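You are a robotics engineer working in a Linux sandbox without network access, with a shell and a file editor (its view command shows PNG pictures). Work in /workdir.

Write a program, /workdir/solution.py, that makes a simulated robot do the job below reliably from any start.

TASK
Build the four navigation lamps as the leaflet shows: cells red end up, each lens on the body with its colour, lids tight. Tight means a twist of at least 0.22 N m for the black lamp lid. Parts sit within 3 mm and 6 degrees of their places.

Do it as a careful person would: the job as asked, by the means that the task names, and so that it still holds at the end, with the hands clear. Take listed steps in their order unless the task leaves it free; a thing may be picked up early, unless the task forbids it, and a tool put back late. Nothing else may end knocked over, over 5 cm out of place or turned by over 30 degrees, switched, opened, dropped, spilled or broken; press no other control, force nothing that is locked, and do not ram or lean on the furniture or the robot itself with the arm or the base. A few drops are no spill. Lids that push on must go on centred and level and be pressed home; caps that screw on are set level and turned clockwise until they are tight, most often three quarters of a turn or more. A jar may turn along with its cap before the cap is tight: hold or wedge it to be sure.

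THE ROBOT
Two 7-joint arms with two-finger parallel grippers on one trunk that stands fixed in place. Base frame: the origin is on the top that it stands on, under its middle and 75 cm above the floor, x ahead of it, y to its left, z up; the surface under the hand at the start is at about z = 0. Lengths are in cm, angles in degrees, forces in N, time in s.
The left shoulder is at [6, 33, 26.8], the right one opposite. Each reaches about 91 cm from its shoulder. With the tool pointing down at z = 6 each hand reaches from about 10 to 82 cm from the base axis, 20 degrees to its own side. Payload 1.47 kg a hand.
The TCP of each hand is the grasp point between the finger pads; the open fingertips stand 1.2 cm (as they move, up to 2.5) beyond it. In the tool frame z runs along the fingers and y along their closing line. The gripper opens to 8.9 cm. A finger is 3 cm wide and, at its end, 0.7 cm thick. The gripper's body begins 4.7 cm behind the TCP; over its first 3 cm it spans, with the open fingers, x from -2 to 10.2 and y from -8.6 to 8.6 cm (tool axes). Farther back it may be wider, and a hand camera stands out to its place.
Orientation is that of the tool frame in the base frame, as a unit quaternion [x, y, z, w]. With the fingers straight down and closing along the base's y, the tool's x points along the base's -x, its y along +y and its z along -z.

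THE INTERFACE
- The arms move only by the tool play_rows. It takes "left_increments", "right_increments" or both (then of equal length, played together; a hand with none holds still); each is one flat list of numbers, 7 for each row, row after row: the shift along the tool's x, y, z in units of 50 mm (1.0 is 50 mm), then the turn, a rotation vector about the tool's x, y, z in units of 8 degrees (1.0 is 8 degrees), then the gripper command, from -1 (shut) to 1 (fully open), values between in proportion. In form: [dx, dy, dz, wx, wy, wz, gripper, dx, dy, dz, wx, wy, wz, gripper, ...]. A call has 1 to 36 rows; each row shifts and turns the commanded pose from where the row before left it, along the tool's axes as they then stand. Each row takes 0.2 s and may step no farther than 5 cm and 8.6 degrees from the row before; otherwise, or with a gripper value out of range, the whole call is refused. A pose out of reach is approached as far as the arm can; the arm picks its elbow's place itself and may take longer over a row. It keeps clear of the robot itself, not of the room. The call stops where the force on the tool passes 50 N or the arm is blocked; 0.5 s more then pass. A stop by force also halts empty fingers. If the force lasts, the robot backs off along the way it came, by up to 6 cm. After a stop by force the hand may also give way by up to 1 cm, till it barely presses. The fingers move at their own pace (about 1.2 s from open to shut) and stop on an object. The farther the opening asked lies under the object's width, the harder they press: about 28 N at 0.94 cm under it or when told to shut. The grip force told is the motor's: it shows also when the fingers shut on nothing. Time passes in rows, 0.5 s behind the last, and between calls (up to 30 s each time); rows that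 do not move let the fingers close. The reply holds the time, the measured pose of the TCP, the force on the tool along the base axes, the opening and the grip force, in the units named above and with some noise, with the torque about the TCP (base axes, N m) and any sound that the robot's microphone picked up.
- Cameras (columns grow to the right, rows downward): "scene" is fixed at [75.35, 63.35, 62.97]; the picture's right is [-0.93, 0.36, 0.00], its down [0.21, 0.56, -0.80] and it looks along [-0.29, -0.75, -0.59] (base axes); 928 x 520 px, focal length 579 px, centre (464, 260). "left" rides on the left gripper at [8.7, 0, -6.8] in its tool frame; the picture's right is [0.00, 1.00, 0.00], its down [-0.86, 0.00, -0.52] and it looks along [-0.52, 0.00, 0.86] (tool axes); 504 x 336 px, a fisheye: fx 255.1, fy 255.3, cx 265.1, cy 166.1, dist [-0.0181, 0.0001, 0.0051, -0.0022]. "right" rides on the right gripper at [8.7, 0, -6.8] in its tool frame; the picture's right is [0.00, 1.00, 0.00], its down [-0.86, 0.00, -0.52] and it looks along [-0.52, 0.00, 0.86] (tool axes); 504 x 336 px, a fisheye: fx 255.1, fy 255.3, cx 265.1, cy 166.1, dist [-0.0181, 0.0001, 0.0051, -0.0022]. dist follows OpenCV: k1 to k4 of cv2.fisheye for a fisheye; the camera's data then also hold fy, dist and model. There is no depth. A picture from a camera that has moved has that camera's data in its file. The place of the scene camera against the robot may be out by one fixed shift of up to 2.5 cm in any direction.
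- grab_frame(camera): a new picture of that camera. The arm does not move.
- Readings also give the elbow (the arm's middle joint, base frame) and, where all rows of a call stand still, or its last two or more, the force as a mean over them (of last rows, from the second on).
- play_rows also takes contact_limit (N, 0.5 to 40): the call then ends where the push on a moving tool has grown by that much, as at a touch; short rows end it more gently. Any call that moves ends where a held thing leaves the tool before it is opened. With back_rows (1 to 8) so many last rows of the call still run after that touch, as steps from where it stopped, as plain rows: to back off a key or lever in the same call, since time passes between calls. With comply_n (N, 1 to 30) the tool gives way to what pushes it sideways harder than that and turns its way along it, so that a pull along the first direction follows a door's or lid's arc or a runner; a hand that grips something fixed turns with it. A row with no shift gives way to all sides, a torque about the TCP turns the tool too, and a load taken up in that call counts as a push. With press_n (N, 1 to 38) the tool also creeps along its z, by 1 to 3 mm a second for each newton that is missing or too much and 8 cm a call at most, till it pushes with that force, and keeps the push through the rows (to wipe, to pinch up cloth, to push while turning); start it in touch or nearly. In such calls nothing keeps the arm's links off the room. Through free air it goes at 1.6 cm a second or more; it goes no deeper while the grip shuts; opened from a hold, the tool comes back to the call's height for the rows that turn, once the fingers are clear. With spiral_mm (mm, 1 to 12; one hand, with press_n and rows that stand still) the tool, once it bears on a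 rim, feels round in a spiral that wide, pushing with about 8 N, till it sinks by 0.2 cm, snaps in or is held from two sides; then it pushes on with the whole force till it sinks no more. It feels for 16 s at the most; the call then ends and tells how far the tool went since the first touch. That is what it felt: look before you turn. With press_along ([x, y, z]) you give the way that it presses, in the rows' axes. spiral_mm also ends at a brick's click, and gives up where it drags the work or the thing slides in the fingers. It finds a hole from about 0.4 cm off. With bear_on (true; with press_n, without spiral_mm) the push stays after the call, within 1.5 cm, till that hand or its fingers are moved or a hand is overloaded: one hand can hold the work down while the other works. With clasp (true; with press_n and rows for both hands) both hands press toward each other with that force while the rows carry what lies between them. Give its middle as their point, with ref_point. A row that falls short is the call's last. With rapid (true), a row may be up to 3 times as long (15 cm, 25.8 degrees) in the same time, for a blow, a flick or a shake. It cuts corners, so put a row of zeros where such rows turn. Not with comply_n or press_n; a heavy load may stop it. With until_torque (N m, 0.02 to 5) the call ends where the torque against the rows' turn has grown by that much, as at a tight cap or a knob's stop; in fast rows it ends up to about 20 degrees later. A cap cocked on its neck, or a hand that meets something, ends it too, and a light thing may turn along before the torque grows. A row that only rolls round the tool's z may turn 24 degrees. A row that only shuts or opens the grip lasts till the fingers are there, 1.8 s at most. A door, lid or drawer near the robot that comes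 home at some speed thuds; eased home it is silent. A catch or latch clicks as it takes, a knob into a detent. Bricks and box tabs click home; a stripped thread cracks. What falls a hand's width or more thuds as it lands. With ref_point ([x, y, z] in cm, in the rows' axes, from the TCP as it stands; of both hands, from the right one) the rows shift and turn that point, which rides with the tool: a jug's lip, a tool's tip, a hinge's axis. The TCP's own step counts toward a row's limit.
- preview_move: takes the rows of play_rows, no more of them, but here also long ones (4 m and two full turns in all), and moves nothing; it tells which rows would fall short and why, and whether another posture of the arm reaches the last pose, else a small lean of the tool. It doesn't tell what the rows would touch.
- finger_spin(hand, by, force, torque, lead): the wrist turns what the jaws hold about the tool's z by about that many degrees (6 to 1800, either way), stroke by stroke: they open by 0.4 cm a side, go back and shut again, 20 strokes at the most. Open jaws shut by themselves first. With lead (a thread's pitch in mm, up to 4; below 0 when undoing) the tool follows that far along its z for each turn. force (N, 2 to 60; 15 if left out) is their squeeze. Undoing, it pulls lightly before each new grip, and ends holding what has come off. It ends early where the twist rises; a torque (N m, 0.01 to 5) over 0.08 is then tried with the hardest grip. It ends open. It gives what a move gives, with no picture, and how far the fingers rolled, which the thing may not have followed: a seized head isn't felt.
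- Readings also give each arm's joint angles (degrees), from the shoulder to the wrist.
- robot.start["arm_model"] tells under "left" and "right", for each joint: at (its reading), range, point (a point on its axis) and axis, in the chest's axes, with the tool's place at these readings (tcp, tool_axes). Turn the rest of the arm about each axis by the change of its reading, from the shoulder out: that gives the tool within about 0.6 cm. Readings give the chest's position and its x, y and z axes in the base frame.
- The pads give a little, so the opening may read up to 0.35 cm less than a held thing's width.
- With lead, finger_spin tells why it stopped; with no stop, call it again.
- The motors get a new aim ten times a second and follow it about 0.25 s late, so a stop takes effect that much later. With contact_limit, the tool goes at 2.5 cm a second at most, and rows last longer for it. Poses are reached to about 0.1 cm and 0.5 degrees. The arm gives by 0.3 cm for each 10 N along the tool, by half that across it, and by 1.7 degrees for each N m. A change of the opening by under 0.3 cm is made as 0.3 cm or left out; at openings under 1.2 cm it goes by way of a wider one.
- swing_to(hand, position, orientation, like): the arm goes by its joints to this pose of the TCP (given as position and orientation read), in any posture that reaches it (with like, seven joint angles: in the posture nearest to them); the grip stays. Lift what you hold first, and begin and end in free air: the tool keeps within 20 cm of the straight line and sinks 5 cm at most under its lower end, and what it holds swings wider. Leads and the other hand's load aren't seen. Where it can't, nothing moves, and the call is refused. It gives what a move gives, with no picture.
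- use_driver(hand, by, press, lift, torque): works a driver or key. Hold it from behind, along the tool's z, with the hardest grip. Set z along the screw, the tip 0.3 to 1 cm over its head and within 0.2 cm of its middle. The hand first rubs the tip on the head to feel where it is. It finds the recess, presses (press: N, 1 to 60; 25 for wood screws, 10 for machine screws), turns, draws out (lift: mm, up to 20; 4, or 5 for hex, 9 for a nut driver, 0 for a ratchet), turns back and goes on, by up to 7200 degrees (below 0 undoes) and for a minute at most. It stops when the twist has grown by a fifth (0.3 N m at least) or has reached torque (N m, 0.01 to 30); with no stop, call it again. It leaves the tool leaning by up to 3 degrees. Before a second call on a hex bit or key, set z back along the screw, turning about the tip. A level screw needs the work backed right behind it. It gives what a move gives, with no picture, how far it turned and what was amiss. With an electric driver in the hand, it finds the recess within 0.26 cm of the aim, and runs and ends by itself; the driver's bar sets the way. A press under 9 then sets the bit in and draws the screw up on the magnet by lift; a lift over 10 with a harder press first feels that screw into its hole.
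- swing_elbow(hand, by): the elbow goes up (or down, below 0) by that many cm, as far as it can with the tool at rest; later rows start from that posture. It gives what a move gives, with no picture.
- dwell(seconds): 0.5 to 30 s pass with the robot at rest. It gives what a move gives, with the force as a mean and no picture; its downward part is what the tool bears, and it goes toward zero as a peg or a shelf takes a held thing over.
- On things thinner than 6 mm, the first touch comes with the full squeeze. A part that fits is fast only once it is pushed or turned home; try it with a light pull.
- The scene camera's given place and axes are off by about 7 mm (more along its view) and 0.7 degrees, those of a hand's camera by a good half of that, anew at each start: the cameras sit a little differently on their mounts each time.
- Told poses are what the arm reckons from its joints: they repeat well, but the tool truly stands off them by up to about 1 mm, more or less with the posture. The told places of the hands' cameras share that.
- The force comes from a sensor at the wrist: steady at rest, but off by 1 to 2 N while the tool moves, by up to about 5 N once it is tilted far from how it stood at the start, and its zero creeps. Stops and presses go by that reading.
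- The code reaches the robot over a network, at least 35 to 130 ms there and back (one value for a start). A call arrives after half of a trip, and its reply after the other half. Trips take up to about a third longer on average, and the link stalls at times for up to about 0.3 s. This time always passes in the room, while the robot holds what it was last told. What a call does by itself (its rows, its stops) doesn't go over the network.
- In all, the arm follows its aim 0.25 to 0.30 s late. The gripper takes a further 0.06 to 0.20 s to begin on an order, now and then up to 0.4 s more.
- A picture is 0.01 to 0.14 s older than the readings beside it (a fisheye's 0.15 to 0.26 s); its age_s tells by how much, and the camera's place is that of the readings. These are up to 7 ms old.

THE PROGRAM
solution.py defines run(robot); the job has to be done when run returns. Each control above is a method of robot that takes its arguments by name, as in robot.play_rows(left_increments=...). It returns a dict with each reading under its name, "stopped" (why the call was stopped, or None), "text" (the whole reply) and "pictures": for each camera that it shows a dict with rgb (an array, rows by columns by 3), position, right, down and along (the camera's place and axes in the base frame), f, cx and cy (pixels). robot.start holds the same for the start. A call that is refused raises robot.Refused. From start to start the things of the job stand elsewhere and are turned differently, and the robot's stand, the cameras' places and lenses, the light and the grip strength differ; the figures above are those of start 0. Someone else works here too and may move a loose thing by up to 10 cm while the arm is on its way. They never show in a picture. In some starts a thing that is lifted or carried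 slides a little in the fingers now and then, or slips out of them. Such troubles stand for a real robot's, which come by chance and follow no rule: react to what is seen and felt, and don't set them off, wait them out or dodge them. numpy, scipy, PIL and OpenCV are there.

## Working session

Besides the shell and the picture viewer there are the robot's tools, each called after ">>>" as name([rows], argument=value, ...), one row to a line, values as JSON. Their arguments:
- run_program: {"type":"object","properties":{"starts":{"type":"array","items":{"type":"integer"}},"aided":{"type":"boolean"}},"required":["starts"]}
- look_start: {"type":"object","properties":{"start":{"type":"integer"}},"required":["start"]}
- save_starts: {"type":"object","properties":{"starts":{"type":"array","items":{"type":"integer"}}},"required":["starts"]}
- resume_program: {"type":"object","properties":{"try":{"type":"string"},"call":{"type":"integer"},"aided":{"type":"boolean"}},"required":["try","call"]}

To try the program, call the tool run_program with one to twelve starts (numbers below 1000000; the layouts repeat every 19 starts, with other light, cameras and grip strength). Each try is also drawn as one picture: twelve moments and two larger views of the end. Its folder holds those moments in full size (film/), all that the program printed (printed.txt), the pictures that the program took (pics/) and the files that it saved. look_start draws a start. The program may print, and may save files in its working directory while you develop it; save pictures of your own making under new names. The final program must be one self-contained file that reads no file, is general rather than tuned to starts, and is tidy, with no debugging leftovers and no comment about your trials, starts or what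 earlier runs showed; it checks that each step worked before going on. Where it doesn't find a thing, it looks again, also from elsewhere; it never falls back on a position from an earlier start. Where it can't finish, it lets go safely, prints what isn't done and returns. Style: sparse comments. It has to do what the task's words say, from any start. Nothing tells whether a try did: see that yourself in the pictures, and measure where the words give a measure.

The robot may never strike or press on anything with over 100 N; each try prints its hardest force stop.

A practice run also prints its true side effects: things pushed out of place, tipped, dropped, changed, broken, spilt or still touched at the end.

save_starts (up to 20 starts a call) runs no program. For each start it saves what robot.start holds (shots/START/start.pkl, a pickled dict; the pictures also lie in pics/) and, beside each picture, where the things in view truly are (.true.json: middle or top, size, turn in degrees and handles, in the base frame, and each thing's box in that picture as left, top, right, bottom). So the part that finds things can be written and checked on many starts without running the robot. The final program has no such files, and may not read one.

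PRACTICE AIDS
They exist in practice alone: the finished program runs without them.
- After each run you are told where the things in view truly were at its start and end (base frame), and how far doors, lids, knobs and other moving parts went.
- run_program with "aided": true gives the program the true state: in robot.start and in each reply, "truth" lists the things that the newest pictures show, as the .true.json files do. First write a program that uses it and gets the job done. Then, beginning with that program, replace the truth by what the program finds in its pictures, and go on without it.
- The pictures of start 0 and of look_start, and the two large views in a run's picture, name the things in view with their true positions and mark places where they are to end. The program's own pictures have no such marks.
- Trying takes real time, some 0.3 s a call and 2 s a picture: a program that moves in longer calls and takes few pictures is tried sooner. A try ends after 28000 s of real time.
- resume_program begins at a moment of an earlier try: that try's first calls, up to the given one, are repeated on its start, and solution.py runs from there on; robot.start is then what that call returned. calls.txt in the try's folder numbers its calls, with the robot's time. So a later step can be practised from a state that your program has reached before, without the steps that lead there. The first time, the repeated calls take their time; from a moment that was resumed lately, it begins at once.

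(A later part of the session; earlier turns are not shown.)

```bash
cd /workdir && ls && cat mk.sh && wc -l src/*.py
```

```text
camlist.py
cmap.py
conf_t.py
conf_v.py
cover.py
dbg.py
det.py
det2.py
det3.py
det4.py
dev.py
dims.py
dims2.py
err_t.py
ev.py
feas_t.py
fit1.py
flip_t.py
g1.py
g2.py
grip.py
hold_t.py
hv.py
ik_t.py
jt.py
leaf2.py
leaf_t.py
lid2_t.py
lid_t.py
miss_t.py
mk.sh
mont.py
ms.py
nl.py
pics
plan_t.py
pos_t.py
prof.py
ref_t.py
ring2_t.py
ring3_t.py
ring_t.py
runs
sh.py
shape_t.py
shots
solution.py
solution_024.py
src
src_014
src_021
start0
stats.py
sub.py
tilt_t.py
v
#!/bin/sh
# usage: mk.sh [final] ; builds solution.py
cd /workdir; F="src/a_core.py src/b_vision.py src/b_world.py src/c_arm.py src/d_plan.py src/e_job.py"
if [ "$1" = final ]; then cat $F > solution.py; else cat $F src/z_dev.py $1 > solution.py; fi
python -c "import solution" && rm -rf __pycache__
   188 src/a_core.py
   493 src/b_vision.py
   213 src/b_world.py
   236 src/c_arm.py
   177 src/d_plan.py
   427 src/e_job.py
    20 src/x1.py
    23 src/x2.py
    14 src/x3.py
    44 src/x4.py
    31 src/x5.py
    20 src/x6.py
    23 src/x7.py
    35 src/x8.py
    10 src/x9.py
    45 src/x_base.py
    23 src/x_drop.py
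    23 src/x_flip.py
    83 src/z_dev.py
  2128 total
```

```bash
cd /workdir && ./mk.sh && cat src/a_core.py src/c_arm.py
```

```text
"""Builds the four navigation lamps in the leaflet's order: cells, LED rings, lenses, lids.

Lengths are in cm and angles in degrees. Everything is located with the hand cameras, by fitting
the outlines of cylinders to the pictures; each camera's mount is calibrated on the lamp rack.
"""
import heapq
import itertools
from collections import namedtuple
from dataclasses import dataclass, replace
from functools import lru_cache

import cv2
import numpy as np
from scipy.ndimage import gaussian_filter1d, maximum_filter
from scipy.spatial.transform import Rotation

UP = np.array([0.0, 0.0, 1.0])
COLOURS = ("red", "green", "yellow", "white")

# seat: height of its foot in the lamp; entry: height at which its foot first meets the lamp;
# bite: how far below its top the fingertips take it; marks: circles on its top (radius, rise).
Shape = namedtuple("Shape", "radius height seat entry bite marks")
SHAPES = {
    "cell": Shape(0.68, 4.88, 2.0, 5.6, 0.95, ((0.24, 0.09),)),
    "ring": Shape(1.89, 1.20, 7.0, 11.0, 0.95, ((0.34, 0.0),)),
    "lens": Shape(2.58, 4.60, 5.2, 5.6, 2.40, ((2.18, -0.08),)),
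    "lid": Shape(2.70, 1.20, 9.8, 11.0, 1.00, ()),
}
STOCK = [("lens", colour, 1) for colour in COLOURS] + [("lid", "black", 4), ("ring", "white", 4), ("cell", "blue", 8)]
CELL_RED_FROM = 3.7
BOARD_TOP, HOLDER_TOP, PLATE_TOP = 0.9, 2.4, 1.2

HOLDER_PITCH, HOLDER_RIM = 5.0, 2.6
LEAFLET_SLOPE, LEAFLET_TOP = 1.8, 27.0
STEP = 0.25
GRID = np.stack(np.meshgrid(np.arange(10, 86, STEP), np.arange(-66, 66, STEP), [0.0], indexing="ij"), -1)[:, :, 0]


def unit(v):
    return v / (np.linalg.norm(v, axis=-1, keepdims=True) + 1e-12)


def turn(axis, degrees):
    return cv2.Rodrigues(unit(np.asarray(axis, float)) * np.radians(degrees))[0]


def angle(a, b):
    return float(np.degrees(np.arccos(np.clip(unit(a) @ unit(b), -1, 1))))


def tipping(a, b):
    """The least rotation that takes direction a to direction b."""
    axis = np.cross(a, b)
    return turn(axis if np.linalg.norm(axis) > 1e-9 else across(a)[0], angle(a, b))


def across(axis):
    u = unit(np.cross(axis, UP if abs(axis[2]) < 0.9 else (0.0, 1.0, 0.0)))
    return u, np.cross(axis, u)


def heading(degrees):
    return np.array([np.cos(np.radians(degrees)), np.sin(np.radians(degrees)), 0.0])


def ramp(x, low, high):
    return np.clip((x - low) / (high - low), 0, 1)


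def radials(axis, count):
    u, v = across(axis)
    t = (np.arange(count) + 0.5) * 2 * np.pi / count
    return np.outer(np.cos(t), u) + np.outer(np.sin(t), v)


@dataclass
class Cylinder:
    centre: np.ndarray
    axis: np.ndarray
    radius: float
    height: float

    @property
    def top(self):
        return self.centre + self.axis * self.height / 2

    @property
    def foot(self):
        return self.centre - self.axis * self.height / 2

    @property
    def drop(self):
        """How far it reaches below its centre."""
        up = min(1.0, abs(self.axis[2]))
        return up * self.height / 2 + np.sqrt(1 - up * up) * self.radius

    def rims(self, count=20):
        out = self.radius * radials(self.axis, count)
        return np.concatenate([self.foot + out, self.top + out])

    def distance(self, points):
        d = points - self.centre
        along = d @ self.axis
        out = np.sqrt(np.maximum((d * d).sum(-1) - along ** 2, 0)) - self.radius
        past = np.abs(along) - self.height / 2
        return np.hypot(np.maximum(out, 0), np.maximum(past, 0)) + np.minimum(np.maximum(out, past), 0)

    def hides(self, points, eye, margin):
        o, d = points - self.centre, eye - points
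        oa, da = o @ self.axis, d @ self.axis + 1e-9
        a = (d * d).sum(-1) - da ** 2 + 1e-9
        b = (o * d).sum(-1) - oa * da
        disc = b * b - a * ((o * o).sum(-1) - oa ** 2 - (self.radius + margin) ** 2)
        root = np.sqrt(np.maximum(disc, 0))
        half = self.height / 2 + margin
        t0, t1 = (-half - oa) / da, (half - oa) / da
        enter = np.maximum(np.maximum((-b - root) / a, np.minimum(t0, t1)), 0)
        leave = np.minimum(np.minimum((-b + root) / a, np.maximum(t0, t1)), 1)
        return (disc > 0) & (enter < leave)


def column(xy, radius, z0, z1):
    return Cylinder(np.array([xy[0], xy[1], (z0 + z1) / 2]), UP, radius, z1 - z0)


@dataclass(eq=False)
class Part(Cylinder):
    """A loose part; its axis points to the end that is up in the finished lamp."""
    kind: str
    colour: str
    __eq__, __hash__ = object.__eq__, object.__hash__

    @staticmethod
    def make(kind, colour, centre, axis=UP):
        shape = SHAPES[kind]
        return Part(np.array(centre, float), np.array(axis, float), shape.radius, shape.height, kind, colour)

    @property
    def shape(self):
        return SHAPES[self.kind]

    @property
    def lies(self):
        return abs(self.axis[2]) < 0.75

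    def moved(self, centre, axis=None):
        return replace(self, centre=np.array(centre, float), axis=self.axis if axis is None else unit(axis))

    def to_world(self, pose):
        return self.moved(pose[0] + pose[1] @ self.centre, pose[1] @ self.axis)

    def to_tool(self, pose):
        return self.moved((self.centre - pose[0]) @ pose[1], self.axis @ pose[1])


def fingertip(opening):
    """How far the fingertips stand beyond the TCP: the fingers swing on 5.5 cm links."""
    return float(np.sqrt(5.5 ** 2 - (opening / 2 - 0.9) ** 2) - 3.0)


def finger_boxes(opening):
    """Boxes (low corner, high corner) round both fingers, in the tool frame."""
    t, y = fingertip(opening), opening / 2
    one = np.array([[[-1.5, y, t - 1.4], [1.5, y + 0.75, t]],
                    [[-1.5, y, t - 4.0], [1.5, y + 1.2, t - 1.4]],
                    [[-1.6, y + 0.1, t - 6.2], [1.6, y + 2.6, t - 3.9]],
                    [[-1.2, y + 1.0, -8.5], [1.2, y + 4.2, t - 5.6]]])
    return np.concatenate([one, np.sort(one * (1, -1, 1), axis=1)])


HAND_BOXES = np.array([[[-2.1, -4.5, -8.0], [2.1, 4.5, -4.7]],
                       [[-3.8, -5.0, -15.0], [3.8, 5.0, -8.0]],
                       [[-5.9, -1.9, -11.8], [-3.8, 1.9, -7.4]],
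                       [[7.0, -1.7, -9.2], [10.6, 1.7, -4.7]],
                       [[3.8, -0.8, -13.5], [8.0, 0.8, -8.5]],
                       [[-4.6, -4.6, -29.0], [4.6, 4.6, -15.0]]])


@lru_cache(maxsize=None)
def hand_points(opening):
    """Points all over the outside of the hand, in the tool frame."""
    points = []
    for low, high in np.concatenate([finger_boxes(opening), HAND_BOXES]):
        gap = 0.55 if high[2] > -7 else 1.4
        lattice = np.meshgrid(*[np.linspace(a, b, int((b - a) / gap) + 2) for a, b in zip(low, high)])
        lattice = np.stack(lattice, -1).reshape(-1, 3)
        points.append(lattice[((lattice == low) | (lattice == high)).any(1)])
    return np.concatenate(points)


# ---------------------------------------------------------------- the arms

Pose = namedtuple("Pose", "at axes")
DOWN = np.diag([-1.0, 1.0, -1.0])
WIDE = 8.9
UPPER_ARM, FOREARM, WRIST_BACK, WRIST_SIDE = 29.7, 35.1, 24.7, 7.6
WRIST_BALL = np.concatenate([9.5 * np.cos(t) * radials(UP, 36) - 8.0 * np.sin(t) * UP for t in np.linspace(0, 1.4, 7)])
HOPELESS = 200.0
# Within these angles of the first joint, the shoulder's housing is turned away from the table's things.
FIRST_JOINT = {"left": (0, 62), "right": (0, 95)}
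ELBOW_ROOM = 42.0
# Where the left hand waits (the right one opposite), and how far the working hand must stay from there.
WAITING, HAND_ROOM = np.array([32.0, 42.0, 27.0]), 23.0


def pointing_down(at, yaw, pitch=0.0):
    """At yaw 180 the camera is on the far side; a positive pitch leans the fingers toward it."""
    return Pose(np.array(at, float), turn(UP, yaw) @ DOWN @ turn((0, 1, 0), pitch))


def placed(pose, points):
    return pose.at + points @ pose.axes.T


def shifted(pose, by):
    return Pose(pose.at + by, pose.axes)


def at_height(pose, z):
    return shifted(pose, (z - pose.at[2]) * UP)


def wrapped(degrees):
    return (degrees + 180) % 360 - 180


def swing_and_yaw(axes):
    swing = tipping(-UP, axes[:, 2])
    flat = swing.T @ axes @ DOWN
    return cv2.Rodrigues(swing)[0].ravel(), np.degrees(np.arctan2(flat[1, 0], flat[0, 0]))


class Linkage:
    """The joints of one arm. It has one to spare, so the elbow can swivel while the tool stands still."""

    def __init__(self, model, first_range):
        self.points, self.axes, self.zero, self.tcp = (np.array(model[key]) for key in ("point", "axis", "at", "tcp"))
        self.first_range = first_range

    def lay_out(self, joints):
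        """The Jacobian, the elbow's place, and how far it leans out of the upright plane through shoulder and wrist."""
        spin, shift, points, axes = np.eye(3), np.zeros(3), [], []
        for point, axis, change in zip(self.points, self.axes, joints - self.zero):
            points.append(shift + spin @ point)
            axes.append(spin @ axis)
            step = turn(axes[-1], change)
            spin, shift = step @ spin, points[-1] + step @ (shift - points[-1])
        out, elbow = unit(points[5] - points[1]), points[3] - points[1]
        side = unit(np.cross(UP, out))
        lean = np.degrees(np.arctan2(elbow @ side, elbow @ np.cross(out, side)))
        return np.vstack([np.cross(axes, shift + spin @ self.tcp - points).T, np.transpose(axes)]), points[3], lean

    def discomfort(self, joints, poses):
        """A cost for following the poses from these joint angles, with the least motion as the arm does."""
        worst, (low, high) = 0.0, self.first_range
        for a, b in zip(poses, poses[1:]):
            step = np.r_[b.at - a.at, cv2.Rodrigues(b.axes @ a.axes.T)[0].ravel()]
            change = 0.0
            for _ in range(2):
                jacobian, elbow, lean = self.lay_out(joints + change / 2)
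                change = np.degrees(jacobian.T @ np.linalg.solve(jacobian @ jacobian.T + 1e-3 * np.eye(6), step))
            joints = joints + change
            excess = np.array([abs(lean) - 40, low - joints[0], joints[0] - high, abs(elbow[1]) - ELBOW_ROOM])
            worst = max(worst, abs(lean) / 20 + np.maximum(excess, 0) @ (0.1, 0.33, 0.33, 0.5))
        return worst

    @staticmethod
    def twin(joints):
        """The other setting of the shoulder that puts the elbow in the same place."""
        return np.r_[wrapped(joints[0] + 180), -joints[1], wrapped(joints[2] + 180), joints[3:]]

    def swivel(self, joints, sign, count):
        """Joint angles with the same pose of the tool, ever farther one way round."""
        way = sign * np.linalg.svd(self.lay_out(joints)[0])[2][-1]
        for _ in range(count):
            for _ in range(2):
                null = np.linalg.svd(self.lay_out(joints + 6 * way)[0])[2][-1]
                way = null * np.sign(null @ way)
            joints = joints + 12 * way
            yield joints


class Arm:
    def __init__(self, robot, side):
        self.robot, self.side, self.sign = robot, side, 1 if side == "left" else -1
        self.linkage = Linkage(robot.start["arm_model"][side], FIRST_JOINT[side])
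        self.shoulder = self.linkage.points[1] + robot.start["chest position"]
        self.camera, self.opening, self.held, self.taken_at = Camera(), WIDE, None, None
        self.read(robot.start)

    def read(self, reply, aim=None):
        """Takes the readings; the commanded pose is kept as long as the arm is seen to be there."""
        side = self.side
        self.pose = Pose(np.array(reply[side + "_position"], float),
                         Rotation.from_quat(reply[side + "_orientation"]).as_matrix())
        self.width, self.force = reply[side + "_gripper_width"], np.array(reply[side + "_contact_force"])
        self.joints = np.array(reply[side + "_joint angles"])
        self.stopped, self.reply = reply["stopped"], reply
        there = (aim is not None and not self.stopped and np.linalg.norm(aim.at - self.pose.at) < 0.3
                 and np.trace(aim.axes.T @ self.pose.axes) > 2.9988)
        self.aim = aim if there else self.pose
        return there

    @property
    def dropped(self):
        return "left the" in (self.stopped or "")

    def azimuth(self, pose):
        d = pose.at - WRIST_BACK * pose.axes[:, 2] - self.shoulder
        return np.degrees(np.arctan2(d[1], d[0]))

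    def bearing(self, pose):
        """How far the wrist is rolled from the middle of its range, anticlockwise from above."""
        return wrapped(swing_and_yaw(pose.axes)[1] - self.azimuth(pose) - 180)

    def facing(self, at, bearing=0.0, pitch=0.0):
        return pointing_down(at, self.azimuth(Pose(np.array(at, float), DOWN)) + 180 + bearing, pitch)

    def wrist(self, pose):
        along = pose.axes[:, 2]
        d = pose.at - WRIST_BACK * along - self.shoulder
        return self.shoulder + d - WRIST_SIDE * unit(d - (d @ along) * along)

    def forearm(self, pose):
        """Points on the underside of the wrist and the forearm, with the elbow up."""
        wrist = self.wrist(pose)
        reach, out = np.linalg.norm(wrist - self.shoulder), unit(wrist - self.shoulder)
        ahead = min((UPPER_ARM ** 2 - FOREARM ** 2 + reach ** 2) / (2 * reach), UPPER_ARM)
        elbow = self.shoulder + ahead * out + np.sqrt(max(UPPER_ARM ** 2 - ahead ** 2, 0)) * unit(UP - out[2] * out)
        return np.concatenate([wrist + t * (elbow - wrist) + size * WRIST_BALL for t, size in ((0, 1), (0.25, 0.8), (0.5, 0.7))])

    def stretch(self, pose):
        """A cost that grows as the wrist gets too near to the shoulder or too far from it, or nears the other hand."""
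        wrist, other = self.wrist(pose), WAITING * (1, -self.sign, 1)
        reach = np.linalg.norm(wrist - self.shoulder)
        gap = min(np.linalg.norm((point - other)[:2]) for point in (pose.at, wrist))
        return (max(reach - 60, 0) + max(20 - reach, 0) + max(HAND_ROOM + 4 - gap, 0)
                + HOPELESS * (not 13.5 < reach < 64.0 or gap < HAND_ROOM))

    def strain(self, pose):
        roll = abs(self.bearing(pose))
        return self.stretch(pose) + roll / 200 + max(roll - 115, 0) / 10 + HOPELESS * (roll > 160)

    def postures(self, goals):
        """The postures to swivel through so as to pass the goals in comfort; none if the present one will do."""
        poses, ways = self.path(goals, 8.0, 20.0), []
        now = self.linkage.discomfort(self.joints, poses)
        if now < 2.2:
            return []
        for sign in (-1, 1):
            track = list(self.linkage.swivel(self.joints, sign, 20))
            ways += [(self.linkage.discomfort(track[i], poses) + i / 20, track[i::-3][::-1]) for i in range(1, 20, 2)]
            if abs(self.joints[1]) < 45:
                track = list(self.linkage.swivel(self.linkage.twin(self.joints), sign, 14))
                ways += [(self.linkage.discomfort(joints, poses) + 1.0, [joints]) for joints in track[::2]]
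        cost, way = min(ways, key=lambda w: w[0])
        return way if cost < now - 0.6 else []

    def swing(self, joints):
        pose = dict(position=self.aim.at.tolist(), orientation=Rotation.from_matrix(self.aim.axes).as_quat().tolist())
        try:
            self.read(self.robot.swing_to(hand=self.side, like=joints.tolist(), **pose), self.aim)
        except self.robot.Refused:
            pass

    def path(self, goals, step=4.8, roll=8.2):
        """Poses in steps along straight lines through the goals, rolling within the wrist's range."""
        poses = [self.aim]
        bearing = self.sign * self.joints[6]
        bearing += wrapped(self.bearing(self.aim) - bearing)
        for goal in goals:
            start = poses[-1]
            (swing, yaw), end = swing_and_yaw(start.axes), swing_and_yaw(goal.axes)[0]
            spin = self.bearing(goal) - bearing + wrapped(self.azimuth(goal) - self.azimuth(start))
            bearing = self.bearing(goal)
            turning = np.hypot(1.1 * abs(spin), np.degrees(np.linalg.norm(end - swing)))
            turning += 0.5 * abs(spin) * min(np.linalg.norm(np.cross(swing, end)), 1.0)
            count = int(max(np.linalg.norm(goal.at - start.at) / step, turning / roll)) + 1
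            for t in np.arange(1, count + 1) / count:
                axes = cv2.Rodrigues(swing + t * (end - swing))[0] @ turn(UP, yaw + t * spin) @ DOWN
                poses.append(Pose(start.at + t * (goal.at - start.at), axes))
        return poses

    def row(self, shift=(0, 0, 0), spin=(0, 0, 0)):
        grip = np.clip(self.opening / 4.46 - 1, -1, 1)
        return [float(v) for v in (*np.divide(shift, 5), *np.divide(spin, 8), grip)]

    def rows(self, poses):
        return [self.row((b.at - a.at) @ a.axes, np.degrees(Rotation.from_matrix(a.axes.T @ b.axes).as_rotvec()))
                for a, b in zip(poses, poses[1:])]

    def play(self, rows, aim=None, **options):
        return self.read(self.robot.play_rows(**{self.side + "_increments": sum(rows, [])}, **options), aim)

    def go(self, *goals, step=4.8, rest=0, **options):
        """Moves through the goals; tells whether it got there."""
        poses = self.path(goals, step)
        poses += poses[-1:] * rest
        for i in range(0, len(poses) - 1, 36):
            there = self.play(self.rows(poses[i:i + 37]), poses[i:i + 37][-1], **options)
            if self.stopped:
                break
        return there

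    def roll(self, by):
        """Turns the downward hand quickly, anticlockwise from above."""
        count = int(abs(by) / 23) + 1
        self.play([self.row(spin=(0, 0, -by / count))] * count, Pose(self.aim.at, turn(UP, by) @ self.aim.axes))

    def reaches(self, *goals):
        rows = self.rows(self.path(goals, 25.0, 40.0))
        try:
            return "every row is in reach" in self.robot.preview_move(**{self.side + "_increments": sum(rows, [])})
        except self.robot.Refused:
            return False

    def grip(self, opening):
        self.opening = opening
        self.play([self.row()], self.aim)

    def look(self):
        shot = Shot(self.robot.grab_frame(camera=self.side)["pictures"][self.side], self.camera, self.pose, self.width)
        shot.load = self.held and self.held.to_world(self.pose)
        return shot
```

>>> run_program(starts=[239,243,238,237,233,236,234,235])

```text
start 239: the program ran to its end; ended at 848 s after 481 calls; force stops 0; side effects: none; picture: runs/028_start239/film.png
truly, at the start (base frame, cm): lamp rack middle [50.5, 2.3, 5.5], turned 89.0 degrees; blue cell middle [64.1, -29.5, 2.5], turned 125.0 degrees; blue cell middle [55.0, -26.5, 3.4], turned 90.0 degrees; blue cell middle [55.0, -21.5, 3.4], turned 90.0 degrees; blue cell middle [55.0, -16.5, 3.4], turned 90.0 degrees; blue cell middle [50.0, -31.5, 3.4], turned 90.0 degrees; blue cell middle [50.0, -26.5, 3.4], turned 90.0 degrees; blue cell middle [50.0, -21.5, 3.4], turned 90.0 degrees; blue cell middle [50.0, -16.5, 3.4], turned 90.0 degrees; white led ring middle [44.2, -29.0, 1.6], turned 90.0 degrees; white led ring middle [44.2, -19.0, 1.6], turned 90.0 degrees; white led ring middle [29.9, -34.2, 0.7], turned -30.0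 degrees; white led ring middle [26.4, -27.2, 0.7], turned 42.0 degrees; yellow lens middle [46.5, 30.0, 3.2], turned 90.0 degrees; white lens middle [33.2, 18.1, 2.8], turned 146.0 degrees; red lens middle [38.0, 30.0, 3.2], turned 90.0 degrees
truly, at the end (base frame, cm): lamp rack middle [50.5, 2.3, 5.5], turned 89.0 degrees; yellow lens middle [44.8, -3.6, 7.5], turned 45.0 degrees; white lens middle [45.0, 8.4, 7.5], turned 86.0 degrees; red lens middle [54.9, -3.8, 7.5], turned 60.0 degrees; green lens middle [55.0, 8.3, 7.5], turned 74.0 degrees; black lamp lid middle [45.0, 8.4, 10.7], turned 174.0 degrees; black lamp lid middle [44.9, -3.6, 10.7], turned 143.0 degrees; black lamp lid middle [55.0, 8.3, 10.7], turned -171.0 degrees; black lamp lid middle [54.9, -3.7, 10.7], turned 152.0 degrees; lens board middle [47.5, 30.0, 0.5], turned 90.0 degrees; cell board middle [47.5, -24.0, 1.3], turned 90.0 degrees; used spark plug middle [34.0, 69.5, 4.5], turned 0.0 degrees; used spark plug middle [37.6, 69.5, 4.5], turned 0.0 degrees; spark plug block middle [37.6, 69.5, 1.5], turned 0.0 degrees; plug tester hood middle [13.2, 80.0, 12.7], turned to -0.0 degrees (shut 0.0, open 100.0)
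truly, parts that move: plug tester hood turns from 0 (shut) to 100 (open) degrees: -0 at the start, -0 to -0 on the way, -0 at the end
All four lamps are built.
filled 20 {'take': 20, 'search_near': 0, 'search_all': 0, 'find_rack': 0, 'lose': 0, 'set_down': 0, 'push_home': 20} slid 0 left 0 swings 18 cpu 22

start 243: the program ran to its end; ended at 901 s after 533 calls; force stops 0; side effects: none; picture: runs/028_start243/film.png
truly, at the start (base frame, cm): lamp rack middle [49.7, 2.1, 5.5], turned 88.0 degrees; blue cell middle [55.0, -31.5, 3.4], turned 90.0 degrees; blue cell middle [55.0, -26.5, 3.4], turned 90.0 degrees; blue cell middle [55.0, -21.5, 3.4], turned 90.0 degrees; blue cell middle [55.0, -16.5, 3.4], turned 90.0 degrees; blue cell middle [50.0, -31.5, 3.4], turned 90.0 degrees; blue cell middle [50.0, -26.5, 3.4], turned 90.0 degrees; blue cell middle [50.0, -21.5, 3.4], turned 90.0 degrees; blue cell middle [44.3, -14.9, 3.4], turned 5.0 degrees; white led ring middle [44.2, -29.0, 1.6], turned 90.0 degrees; white led ring middle [44.2, -19.0, 1.6], turned 90.0 degrees; white led ring middle [35.6, -18.8, 1.6], turned -63.0 degrees; white led ring middle [27.4, -29.2, 0.7], turned -152.0 degrees; yellow lens middle [46.5, 30.0, 3.2], turned 90.0 degrees; white lens middle [28.5, 32.5, 2.3], turned 91.0 degrees; red lens middle [38.0, 30.0, 3.2], turned 90.0 degrees
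truly, at the end (base frame, cm): lamp rack middle [49.6, 2.1, 5.5], turned 88.0 degrees; yellow lens middle [44.0, -3.7, 7.5], turned 45.0 degrees; white lens middle [44.4, 8.3, 7.5], turned 61.0 degrees; red lens middle [54.0, -4.0, 7.5], turned 60.0 degrees; green lens middle [54.4, 7.9, 7.5], turned 75.0 degrees; black lamp lid middle [54.3, 8.0, 10.7], turned 159.0 degrees; black lamp lid middle [44.0, -3.7, 10.7], turned 146.0 degrees; black lamp lid middle [44.3, 8.3, 10.7], turned -98.0 degrees; black lamp lid middle [54.0, -4.0, 10.7], turned 169.0 degrees; lens board middle [47.5, 30.0, 0.5], turned 90.0 degrees; cell board middle [47.5, -24.0, 1.3], turned 90.0 degrees; spark plug block middle [37.6, 69.5, 1.5], turned 0.0 degrees; plug tester hood middle [13.2, 80.0, 12.7], turned to -0.0 degrees (shut 0.0, open 100.0)
truly, parts that move: plug tester hood turns from 0 (shut) to 100 (open) degrees: -0 at the start, -0 to -0 on the way, -0 at the end
All four lamps are built.
filled 20 {'take': 21, 'search_near': 1, 'search_all': 0, 'find_rack': 0, 'lose': 0, 'set_down': 0, 'push_home': 29} slid 0 left 1 swings 18 cpu 24

start 238: the program ran to its end; ended at 1035 s after 609 calls; force stops 0; side effects: none; picture: runs/028_start238/film.png
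truly, at the start (base frame, cm): lamp rack middle [56.0, 7.5, 5.5], turned 90.0 degrees; blue cell middle [60.0, -26.5, 3.4], turned 90.0 degrees; blue cell middle [69.1, -20.7, 2.5], turned -170.0 degrees; blue cell middle [68.6, -16.0, 0.7], turned 88.0 degrees; blue cell middle [60.0, -11.5, 3.4], turned 90.0 degrees; blue cell middle [55.0, -26.5, 3.4], turned 90.0 degrees; blue cell middle [55.0, -21.5, 3.4], turned 90.0 degrees; blue cell middle [55.0, -16.5, 3.4], turned 90.0 degrees; blue cell middle [57.6, -7.8, 3.4], turned 33.0 degrees; white led ring middle [49.2, -24.0, 1.6], turned 90.0 degrees; white led ring middle [48.4, -12.3, 1.6], turned -175.0 degrees; white led ring middle [30.7, -24.2, 0.7], turned 114.0 degrees; white led ring middle [34.1, -18.0, 0.7], turned 89.0 degrees; yellow lens middle [51.5, 35.0, 3.2], turned 90.0 degrees; white lens middle [43.0, 26.2, 3.2], turned 90.0 degrees; red lens middle [43.0, 35.0, 3.2], turned 90.0 degrees
truly, at the end (base frame, cm): lamp rack middle [56.0, 7.5, 5.5], turned 90.0 degrees; yellow lens middle [50.5, 1.5, 7.5], turned 60.0 degrees; white lens middle [50.5, 13.5, 7.5], turned 75.0 degrees; red lens middle [60.5, 1.5, 7.5], turned 60.0 degrees; green lens middle [60.4, 13.5, 7.5], turned 160.0 degrees; black lamp lid middle [50.5, 13.5, 10.7], turned 152.0 degrees; black lamp lid middle [60.5, 1.5, 10.7], turned 149.0 degrees; black lamp lid middle [50.5, 1.5, 10.7], turned -135.0 degrees; black lamp lid middle [60.5, 13.5, 10.7], turned 170.0 degrees; lens board middle [52.5, 35.0, 0.5], turned 90.0 degrees; lamp leaflet middle [26.6, 7.8, 13.3], turned 90.0 degrees; used spark plug middle [39.0, 74.5, 4.5], turned 0.0 degrees; used spark plug middle [42.6, 74.5, 4.5], turned 0.0 degrees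; cell board middle [52.5, -19.0, 1.3], turned 90.0 degrees; spark plug block middle [42.6, 74.5, 1.5], turned 0.0 degrees; trolling motor tiller middle [34.4, -81.3, 5.6], turned to -35.0 degrees (shut -35.0, open 35.0)
truly, parts that move: trolling motor tiller turns from -35 (shut) to 35 (open) degrees: -35 at the start, -35 to -35 on the way, -35 at the end
All four lamps are built.
filled 20 {'take': 22, 'search_near': 0, 'search_all': 0, 'find_rack': 0, 'lose': 0, 'set_down': 2, 'push_home': 45} slid 1 left 0 swings 15 cpu 29

start 237: the program ran to its end; ended at 885 s after 474 calls; force stops 0; side effects: none; picture: runs/028_start237/film.png
truly, at the start (base frame, cm): lamp rack middle [54.5, -2.7, 5.5], turned 86.0 degrees; blue cell middle [70.7, -32.5, 2.5], turned -94.0 degrees; blue cell middle [60.0, -31.5, 3.4], turned 90.0 degrees; blue cell middle [60.0, -26.5, 3.4], turned 90.0 degrees; blue cell middle [60.0, -21.5, 3.4], turned 90.0 degrees; blue cell middle [55.0, -36.5, 3.4], turned 90.0 degrees; blue cell middle [55.0, -31.5, 3.4], turned 90.0 degrees; blue cell middle [55.0, -26.5, 3.4], turned 90.0 degrees; blue cell middle [49.6, -18.5, 3.4], turned 26.0 degrees; white led ring middle [49.2, -34.0, 1.6], turned 90.0 degrees; white led ring middle [49.2, -24.0, 1.6], turned 90.0 degrees; white led ring middle [38.8, -16.8, 1.3], turned -43.0 degrees; white led ring middle [33.8, -29.6, 0.7], turned -74.0 degrees; yellow lens middle [51.5, 25.0, 3.2], turned 90.0 degrees; white lens middle [40.2, 15.5, 3.2], turned 91.0 degrees; red lens middle [33.4, 26.2, 2.3], turned -27.0 degrees
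truly, at the end (base frame, cm): lamp rack middle [54.5, -2.7, 5.5], turned 86.0 degrees; yellow lens middle [48.5, -8.2, 7.5], turned 60.0 degrees; white lens middle [49.5, 3.7, 7.5], turned 91.0 degrees; red lens middle [58.6, -8.9, 7.5], turned 48.0 degrees; green lens middle [59.4, 3.0, 7.5], turned 75.0 degrees; black lamp lid middle [59.4, 3.0, 10.7], turned 170.0 degrees; black lamp lid middle [49.4, 3.7, 10.7], turned 160.0 degrees; black lamp lid middle [58.6, -9.0, 10.7], turned 162.0 degrees; black lamp lid middle [48.6, -8.3, 10.7], turned 154.0 degrees; used spark plug middle [39.0, 64.5, 4.5], turned 0.0 degrees; used spark plug middle [42.6, 64.5, 4.5], turned 0.0 degrees; spark plug block middle [42.6, 64.5, 1.5], turned 0.0 degrees; cell board middle [52.5, -29.0, 1.3], turned 90.0 degrees; lens board middle [52.5, 25.0, 0.5], turned 90.0 degrees; plug tester hood middle [18.2, 75.0, 12.7], turned to -0.0 degrees (shut 0.0, open 100.0); spark plug tester test key middle [26.6, 77.2, 5.0], slid to -0.0 (shut 0.0, open 0.2)
truly, parts that move: plug tester hood turns from 0 (shut) to 100 (open) degrees: -0 at the start, -0 to -0 on the way, -0 at the end; spark plug tester test key slides from 0 (shut) to 2 (open) mm: -0 at the start, -0 to -0 on the way, -0 at the end
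All four lamps are built.
filled 20 {'take': 20, 'search_near': 0, 'search_all': 0, 'find_rack': 0, 'lose': 0, 'set_down': 0, 'push_home': 20} slid 0 left 0 swings 15 cpu 22

start 233: the program ran to its end; ended at 860 s after 475 calls; force stops 0; side effects: none; picture: runs/028_start233/film.png
truly, at the start (base frame, cm): lamp rack middle [57.6, 7.2, 5.5], turned -177.0 degrees; blue cell middle [69.7, -17.6, 2.5], turned -164.0 degrees; blue cell middle [60.0, -21.5, 3.4], turned 90.0 degrees; blue cell middle [66.6, -18.8, 2.5], turned -79.0 degrees; blue cell middle [60.0, -11.5, 3.4], turned 90.0 degrees; blue cell middle [55.0, -26.5, 3.4], turned 90.0 degrees; blue cell middle [55.0, -21.5, 3.4], turned 90.0 degrees; blue cell middle [55.0, -16.5, 3.4], turned 90.0 degrees; blue cell middle [55.0, -11.5, 3.4], turned 90.0 degrees; white led ring middle [49.2, -24.0, 1.6], turned 90.0 degrees; white led ring middle [49.2, -10.8, 1.6], turned 141.0 degrees; white led ring middle [42.7, -24.0, 1.6], turned 90.0 degrees; white led ring middle [33.8, -25.8, 0.7], turned 80.0 degrees; yellow lens middle [51.5, 35.0, 3.2], turned 90.0 degrees; white lens middle [40.1, 24.2, 3.2], turned 77.0 degrees; red lens middle [20.8, 35.5, 2.3], turned -58.0 degrees
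truly, at the end (base frame, cm): lamp rack middle [57.5, 7.2, 5.5], turned -177.0 degrees; yellow lens middle [63.8, 2.0, 7.5], turned 54.0 degrees; white lens middle [51.8, 1.4, 7.5], turned 61.0 degrees; red lens middle [63.3, 12.0, 7.5], turned -28.0 degrees; green lens middle [51.4, 11.4, 7.5], turned 75.0 degrees; black lamp lid middle [51.8, 1.4, 10.7], turned 145.0 degrees; black lamp lid middle [63.8, 2.0, 10.7], turned 152.0 degrees; black lamp lid middle [51.3, 11.4, 10.7], turned -178.0 degrees; black lamp lid middle [63.3, 12.0, 10.7], turned 169.0 degrees; lens board middle [52.5, 35.0, 0.5], turned 90.0 degrees; lamp leaflet middle [24.2, 7.1, 13.3], turned 89.0 degrees; cell board middle [52.5, -19.0, 1.3], turned 90.0 degrees; trolling motor tiller middle [34.4, -81.3, 5.6], turned to -35.0 degrees (shut -35.0, open 35.0)
truly, parts that move: trolling motor tiller turns from -35 (shut) to 35 (open) degrees: -35 at the start, -35 to -35 on the way, -35 at the end
All four lamps are built.
filled 20 {'take': 20, 'search_near': 0, 'search_all': 0, 'find_rack': 0, 'lose': 0, 'set_down': 0, 'push_home': 21} slid 0 left 0 swings 13 cpu 22

start 236: the program ran to its end; ended at 988 s after 546 calls; force stops 0; side effects: none; picture: runs/028_start236/film.png
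truly, at the start (base frame, cm): lamp rack middle [60.9, -1.8, 5.5], turned 87.0 degrees; blue cell middle [60.0, -36.5, 3.4], turned 90.0 degrees; blue cell middle [60.0, -31.5, 3.4], turned 90.0 degrees; blue cell middle [60.0, -26.5, 3.4], turned 90.0 degrees; blue cell middle [60.0, -21.5, 3.4], turned 90.0 degrees; blue cell middle [55.0, -36.5, 3.4], turned 90.0 degrees; blue cell middle [55.0, -31.5, 3.4], turned 90.0 degrees; blue cell middle [55.0, -26.5, 3.4], turned 90.0 degrees; blue cell middle [55.0, -21.5, 3.4], turned 90.0 degrees; white led ring middle [49.2, -34.0, 1.6], turned 90.0 degrees; white led ring middle [49.1, -22.2, 1.6], turned -139.0 degrees; white led ring middle [41.7, -17.5, 1.6], turned 29.0 degrees; white led ring middle [42.7, -24.0, 1.6], turned 90.0 degrees; yellow lens middle [51.5, 25.0, 3.2], turned 90.0 degrees; white lens middle [38.9, 12.1, 2.8], turned -44.0 degrees; red lens middle [43.0, 25.0, 3.2], turned 90.0 degrees
truly, at the end (base frame, cm): lamp rack middle [60.9, -1.7, 5.5], turned 87.0 degrees; yellow lens middle [55.1, -7.4, 7.5], turned 60.0 degrees; white lens middle [55.6, 4.5, 7.5], turned -45.0 degrees; red lens middle [65.0, -8.0, 7.5], turned -179.0 degrees; green lens middle [65.7, 4.1, 7.5], turned 75.0 degrees; black lamp lid middle [65.7, 4.0, 10.7], turned 167.0 degrees; black lamp lid middle [55.1, -7.4, 10.7], turned 167.0 degrees; black lamp lid middle [55.7, 4.5, 10.7], turned -173.0 degrees; black lamp lid middle [65.0, -8.0, 10.7], turned 143.0 degrees; spark plug block middle [42.6, 64.5, 1.5], turned 0.0 degrees; cell board middle [52.5, -29.0, 1.3], turned 90.0 degrees; lens board middle [52.5, 25.0, 0.5], turned 90.0 degrees; plug tester hood middle [18.2, 75.0, 12.7], turned to -0.0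 degrees (shut 0.0, open 100.0); spark plug tester middle [20.5, 75.0, 6.8], turned 90.0 degrees; lamp leaflet middle [24.5, -2.5, 13.3], turned 90.0 degrees
truly, parts that move: plug tester hood turns from 0 (shut) to 100 (open) degrees: -0 at the start, -0 to -0 on the way, -0 at the end
All four lamps are built.
filled 20 {'take': 23, 'search_near': 0, 'search_all': 0, 'find_rack': 0, 'lose': 0, 'set_down': 3, 'push_home': 25} slid 1 left 0 swings 16 cpu 25

start 234: the program ran to its end; ended at 882 s after 477 calls; force stops 0; side effects: none; picture: runs/028_start234/film.png
truly, at the start (base frame, cm): lamp rack middle [56.5, 3.2, 5.5], turned 92.0 degrees; blue cell middle [60.0, -31.5, 3.4], turned 90.0 degrees; blue cell middle [60.0, -26.5, 3.4], turned 90.0 degrees; blue cell middle [69.4, -21.8, 2.5], turned -153.0 degrees; blue cell middle [60.0, -16.5, 3.4], turned 90.0 degrees; blue cell middle [55.0, -31.5, 3.4], turned 90.0 degrees; blue cell middle [55.0, -26.5, 3.4], turned 90.0 degrees; blue cell middle [55.0, -21.5, 3.4], turned 90.0 degrees; blue cell middle [55.0, -16.5, 3.4], turned 90.0 degrees; white led ring middle [49.2, -29.0, 1.6], turned 90.0 degrees; white led ring middle [49.2, -19.0, 1.6], turned 90.0 degrees; white led ring middle [34.1, -30.9, 0.7], turned -3.0 degrees; white led ring middle [40.2, -12.8, 1.6], turned 85.0 degrees; yellow lens middle [51.5, 30.0, 3.2], turned 90.0 degrees; white lens middle [43.0, 21.2, 3.2], turned 90.0 degrees; red lens middle [43.0, 30.0, 3.2], turned 90.0 degrees
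truly, at the end (base frame, cm): lamp rack middle [56.5, 3.3, 5.5], turned 92.0 degrees; yellow lens middle [51.1, -3.0, 7.5], turned 60.0 degrees; white lens middle [50.7, 9.0, 7.5], turned 75.0 degrees; red lens middle [61.2, -2.6, 7.5], turned 60.0 degrees; green lens middle [60.7, 9.4, 7.5], turned 75.0 degrees; black lamp lid middle [61.2, -2.6, 10.7], turned 140.0 degrees; black lamp lid middle [50.7, 9.0, 10.7], turned 159.0 degrees; black lamp lid middle [51.2, -3.0, 10.7], turned 175.0 degrees; black lamp lid middle [60.7, 9.4, 10.7], turned 63.0 degrees; lens board middle [52.5, 30.0, 0.5], turned 90.0 degrees; used spark plug middle [39.0, 69.5, 4.5], turned 0.0 degrees; used spark plug middle [42.6, 69.5, 4.5], turned 0.0 degrees; cell board middle [52.5, -24.0, 1.3], turned 90.0 degrees; spark plug block middle [42.6, 69.5, 1.5], turned 0.0 degrees; lamp leaflet middle [26.1, -4.8, 13.3], turned 90.0 degrees; plug tester hood middle [18.2, 80.0, 12.7], turned to -0.0 degrees (shut 0.0, open 100.0)
truly, parts that move: plug tester hood turns from 0 (shut) to 100 (open) degrees: -0 at the start, -0 to -0 on the way, -0 at the end
All four lamps are built.
filled 20 {'take': 20, 'search_near': 0, 'search_all': 0, 'find_rack': 0, 'lose': 0, 'set_down': 0, 'push_home': 22} slid 0 left 0 swings 11 cpu 22

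start 235: the program ran to its end; ended at 925 s after 497 calls; force stops 0; side effects: none; picture: runs/028_start235/film.png
truly, at the start (base frame, cm): lamp rack middle [57.2, -7.3, 5.5], turned 90.0 degrees; blue cell middle [60.0, -41.5, 3.4], turned 90.0 degrees; blue cell middle [60.0, -36.5, 3.4], turned 90.0 degrees; blue cell middle [60.0, -31.5, 3.4], turned 90.0 degrees; blue cell middle [60.0, -26.5, 3.4], turned 90.0 degrees; blue cell middle [55.0, -41.5, 3.4], turned 90.0 degrees; blue cell middle [55.0, -36.5, 3.4], turned 90.0 degrees; blue cell middle [55.0, -31.5, 3.4], turned 90.0 degrees; blue cell middle [58.1, -22.4, 3.4], turned 85.0 degrees; white led ring middle [49.2, -39.0, 1.6], turned 90.0 degrees; white led ring middle [49.2, -29.0, 1.6], turned 90.0 degrees; white led ring middle [42.7, -39.0, 1.6], turned 90.0 degrees; white led ring middle [38.4, -27.1, 1.2], turned -36.0 degrees; yellow lens middle [51.5, 20.0, 3.2], turned 90.0 degrees; white lens middle [40.3, 13.6, 3.2], turned 176.0 degrees; red lens middle [27.5, 28.5, 2.3], turned 53.0 degrees
truly, at the end (base frame, cm): lamp rack middle [57.2, -7.2, 5.5], turned 90.0 degrees; yellow lens middle [51.7, -13.2, 7.5], turned 60.0 degrees; white lens middle [51.8, -1.2, 7.5], turned 175.0 degrees; red lens middle [61.6, -13.2, 7.5], turned -112.0 degrees; green lens middle [61.7, -1.3, 7.5], turned 90.0 degrees; black lamp lid middle [61.7, -1.3, 10.7], turned 119.0 degrees; black lamp lid middle [51.7, -13.2, 10.7], turned 155.0 degrees; black lamp lid middle [51.7, -1.2, 10.7], turned 120.0 degrees; black lamp lid middle [61.7, -13.3, 10.7], turned 157.0 degrees; spark plug block middle [42.6, 59.5, 1.5], turned 0.0 degrees; plug tester hood middle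 [18.2, 70.0, 12.7], turned to -0.0 degrees (shut 0.0, open 100.0); cell board middle [52.5, -34.0, 1.3], turned 90.0 degrees; spark plug tester test key middle [26.6, 72.2, 5.0], slid to -0.0 (shut 0.0, open 0.2); spark plug tester middle [20.5, 70.0, 6.8], turned 90.0 degrees; lamp leaflet middle [24.5, -7.5, 13.3], turned 90.0 degrees; lens board middle [52.5, 20.0, 0.5], turned 90.0 degrees
truly, parts that move: plug tester hood turns from 0 (shut) to 100 (open) degrees: -0 at the start, -0 to -0 on the way, -0 at the end; spark plug tester test key slides from 0 (shut) to 2 (open) mm: -0 at the start, -0 to -0 on the way, -0 at the end
All four lamps are built.
filled 20 {'take': 21, 'search_near': 0, 'search_all': 0, 'find_rack': 0, 'lose': 0, 'set_down': 1, 'push_home': 22} slid 0 left 0 swings 13 cpu 24
```

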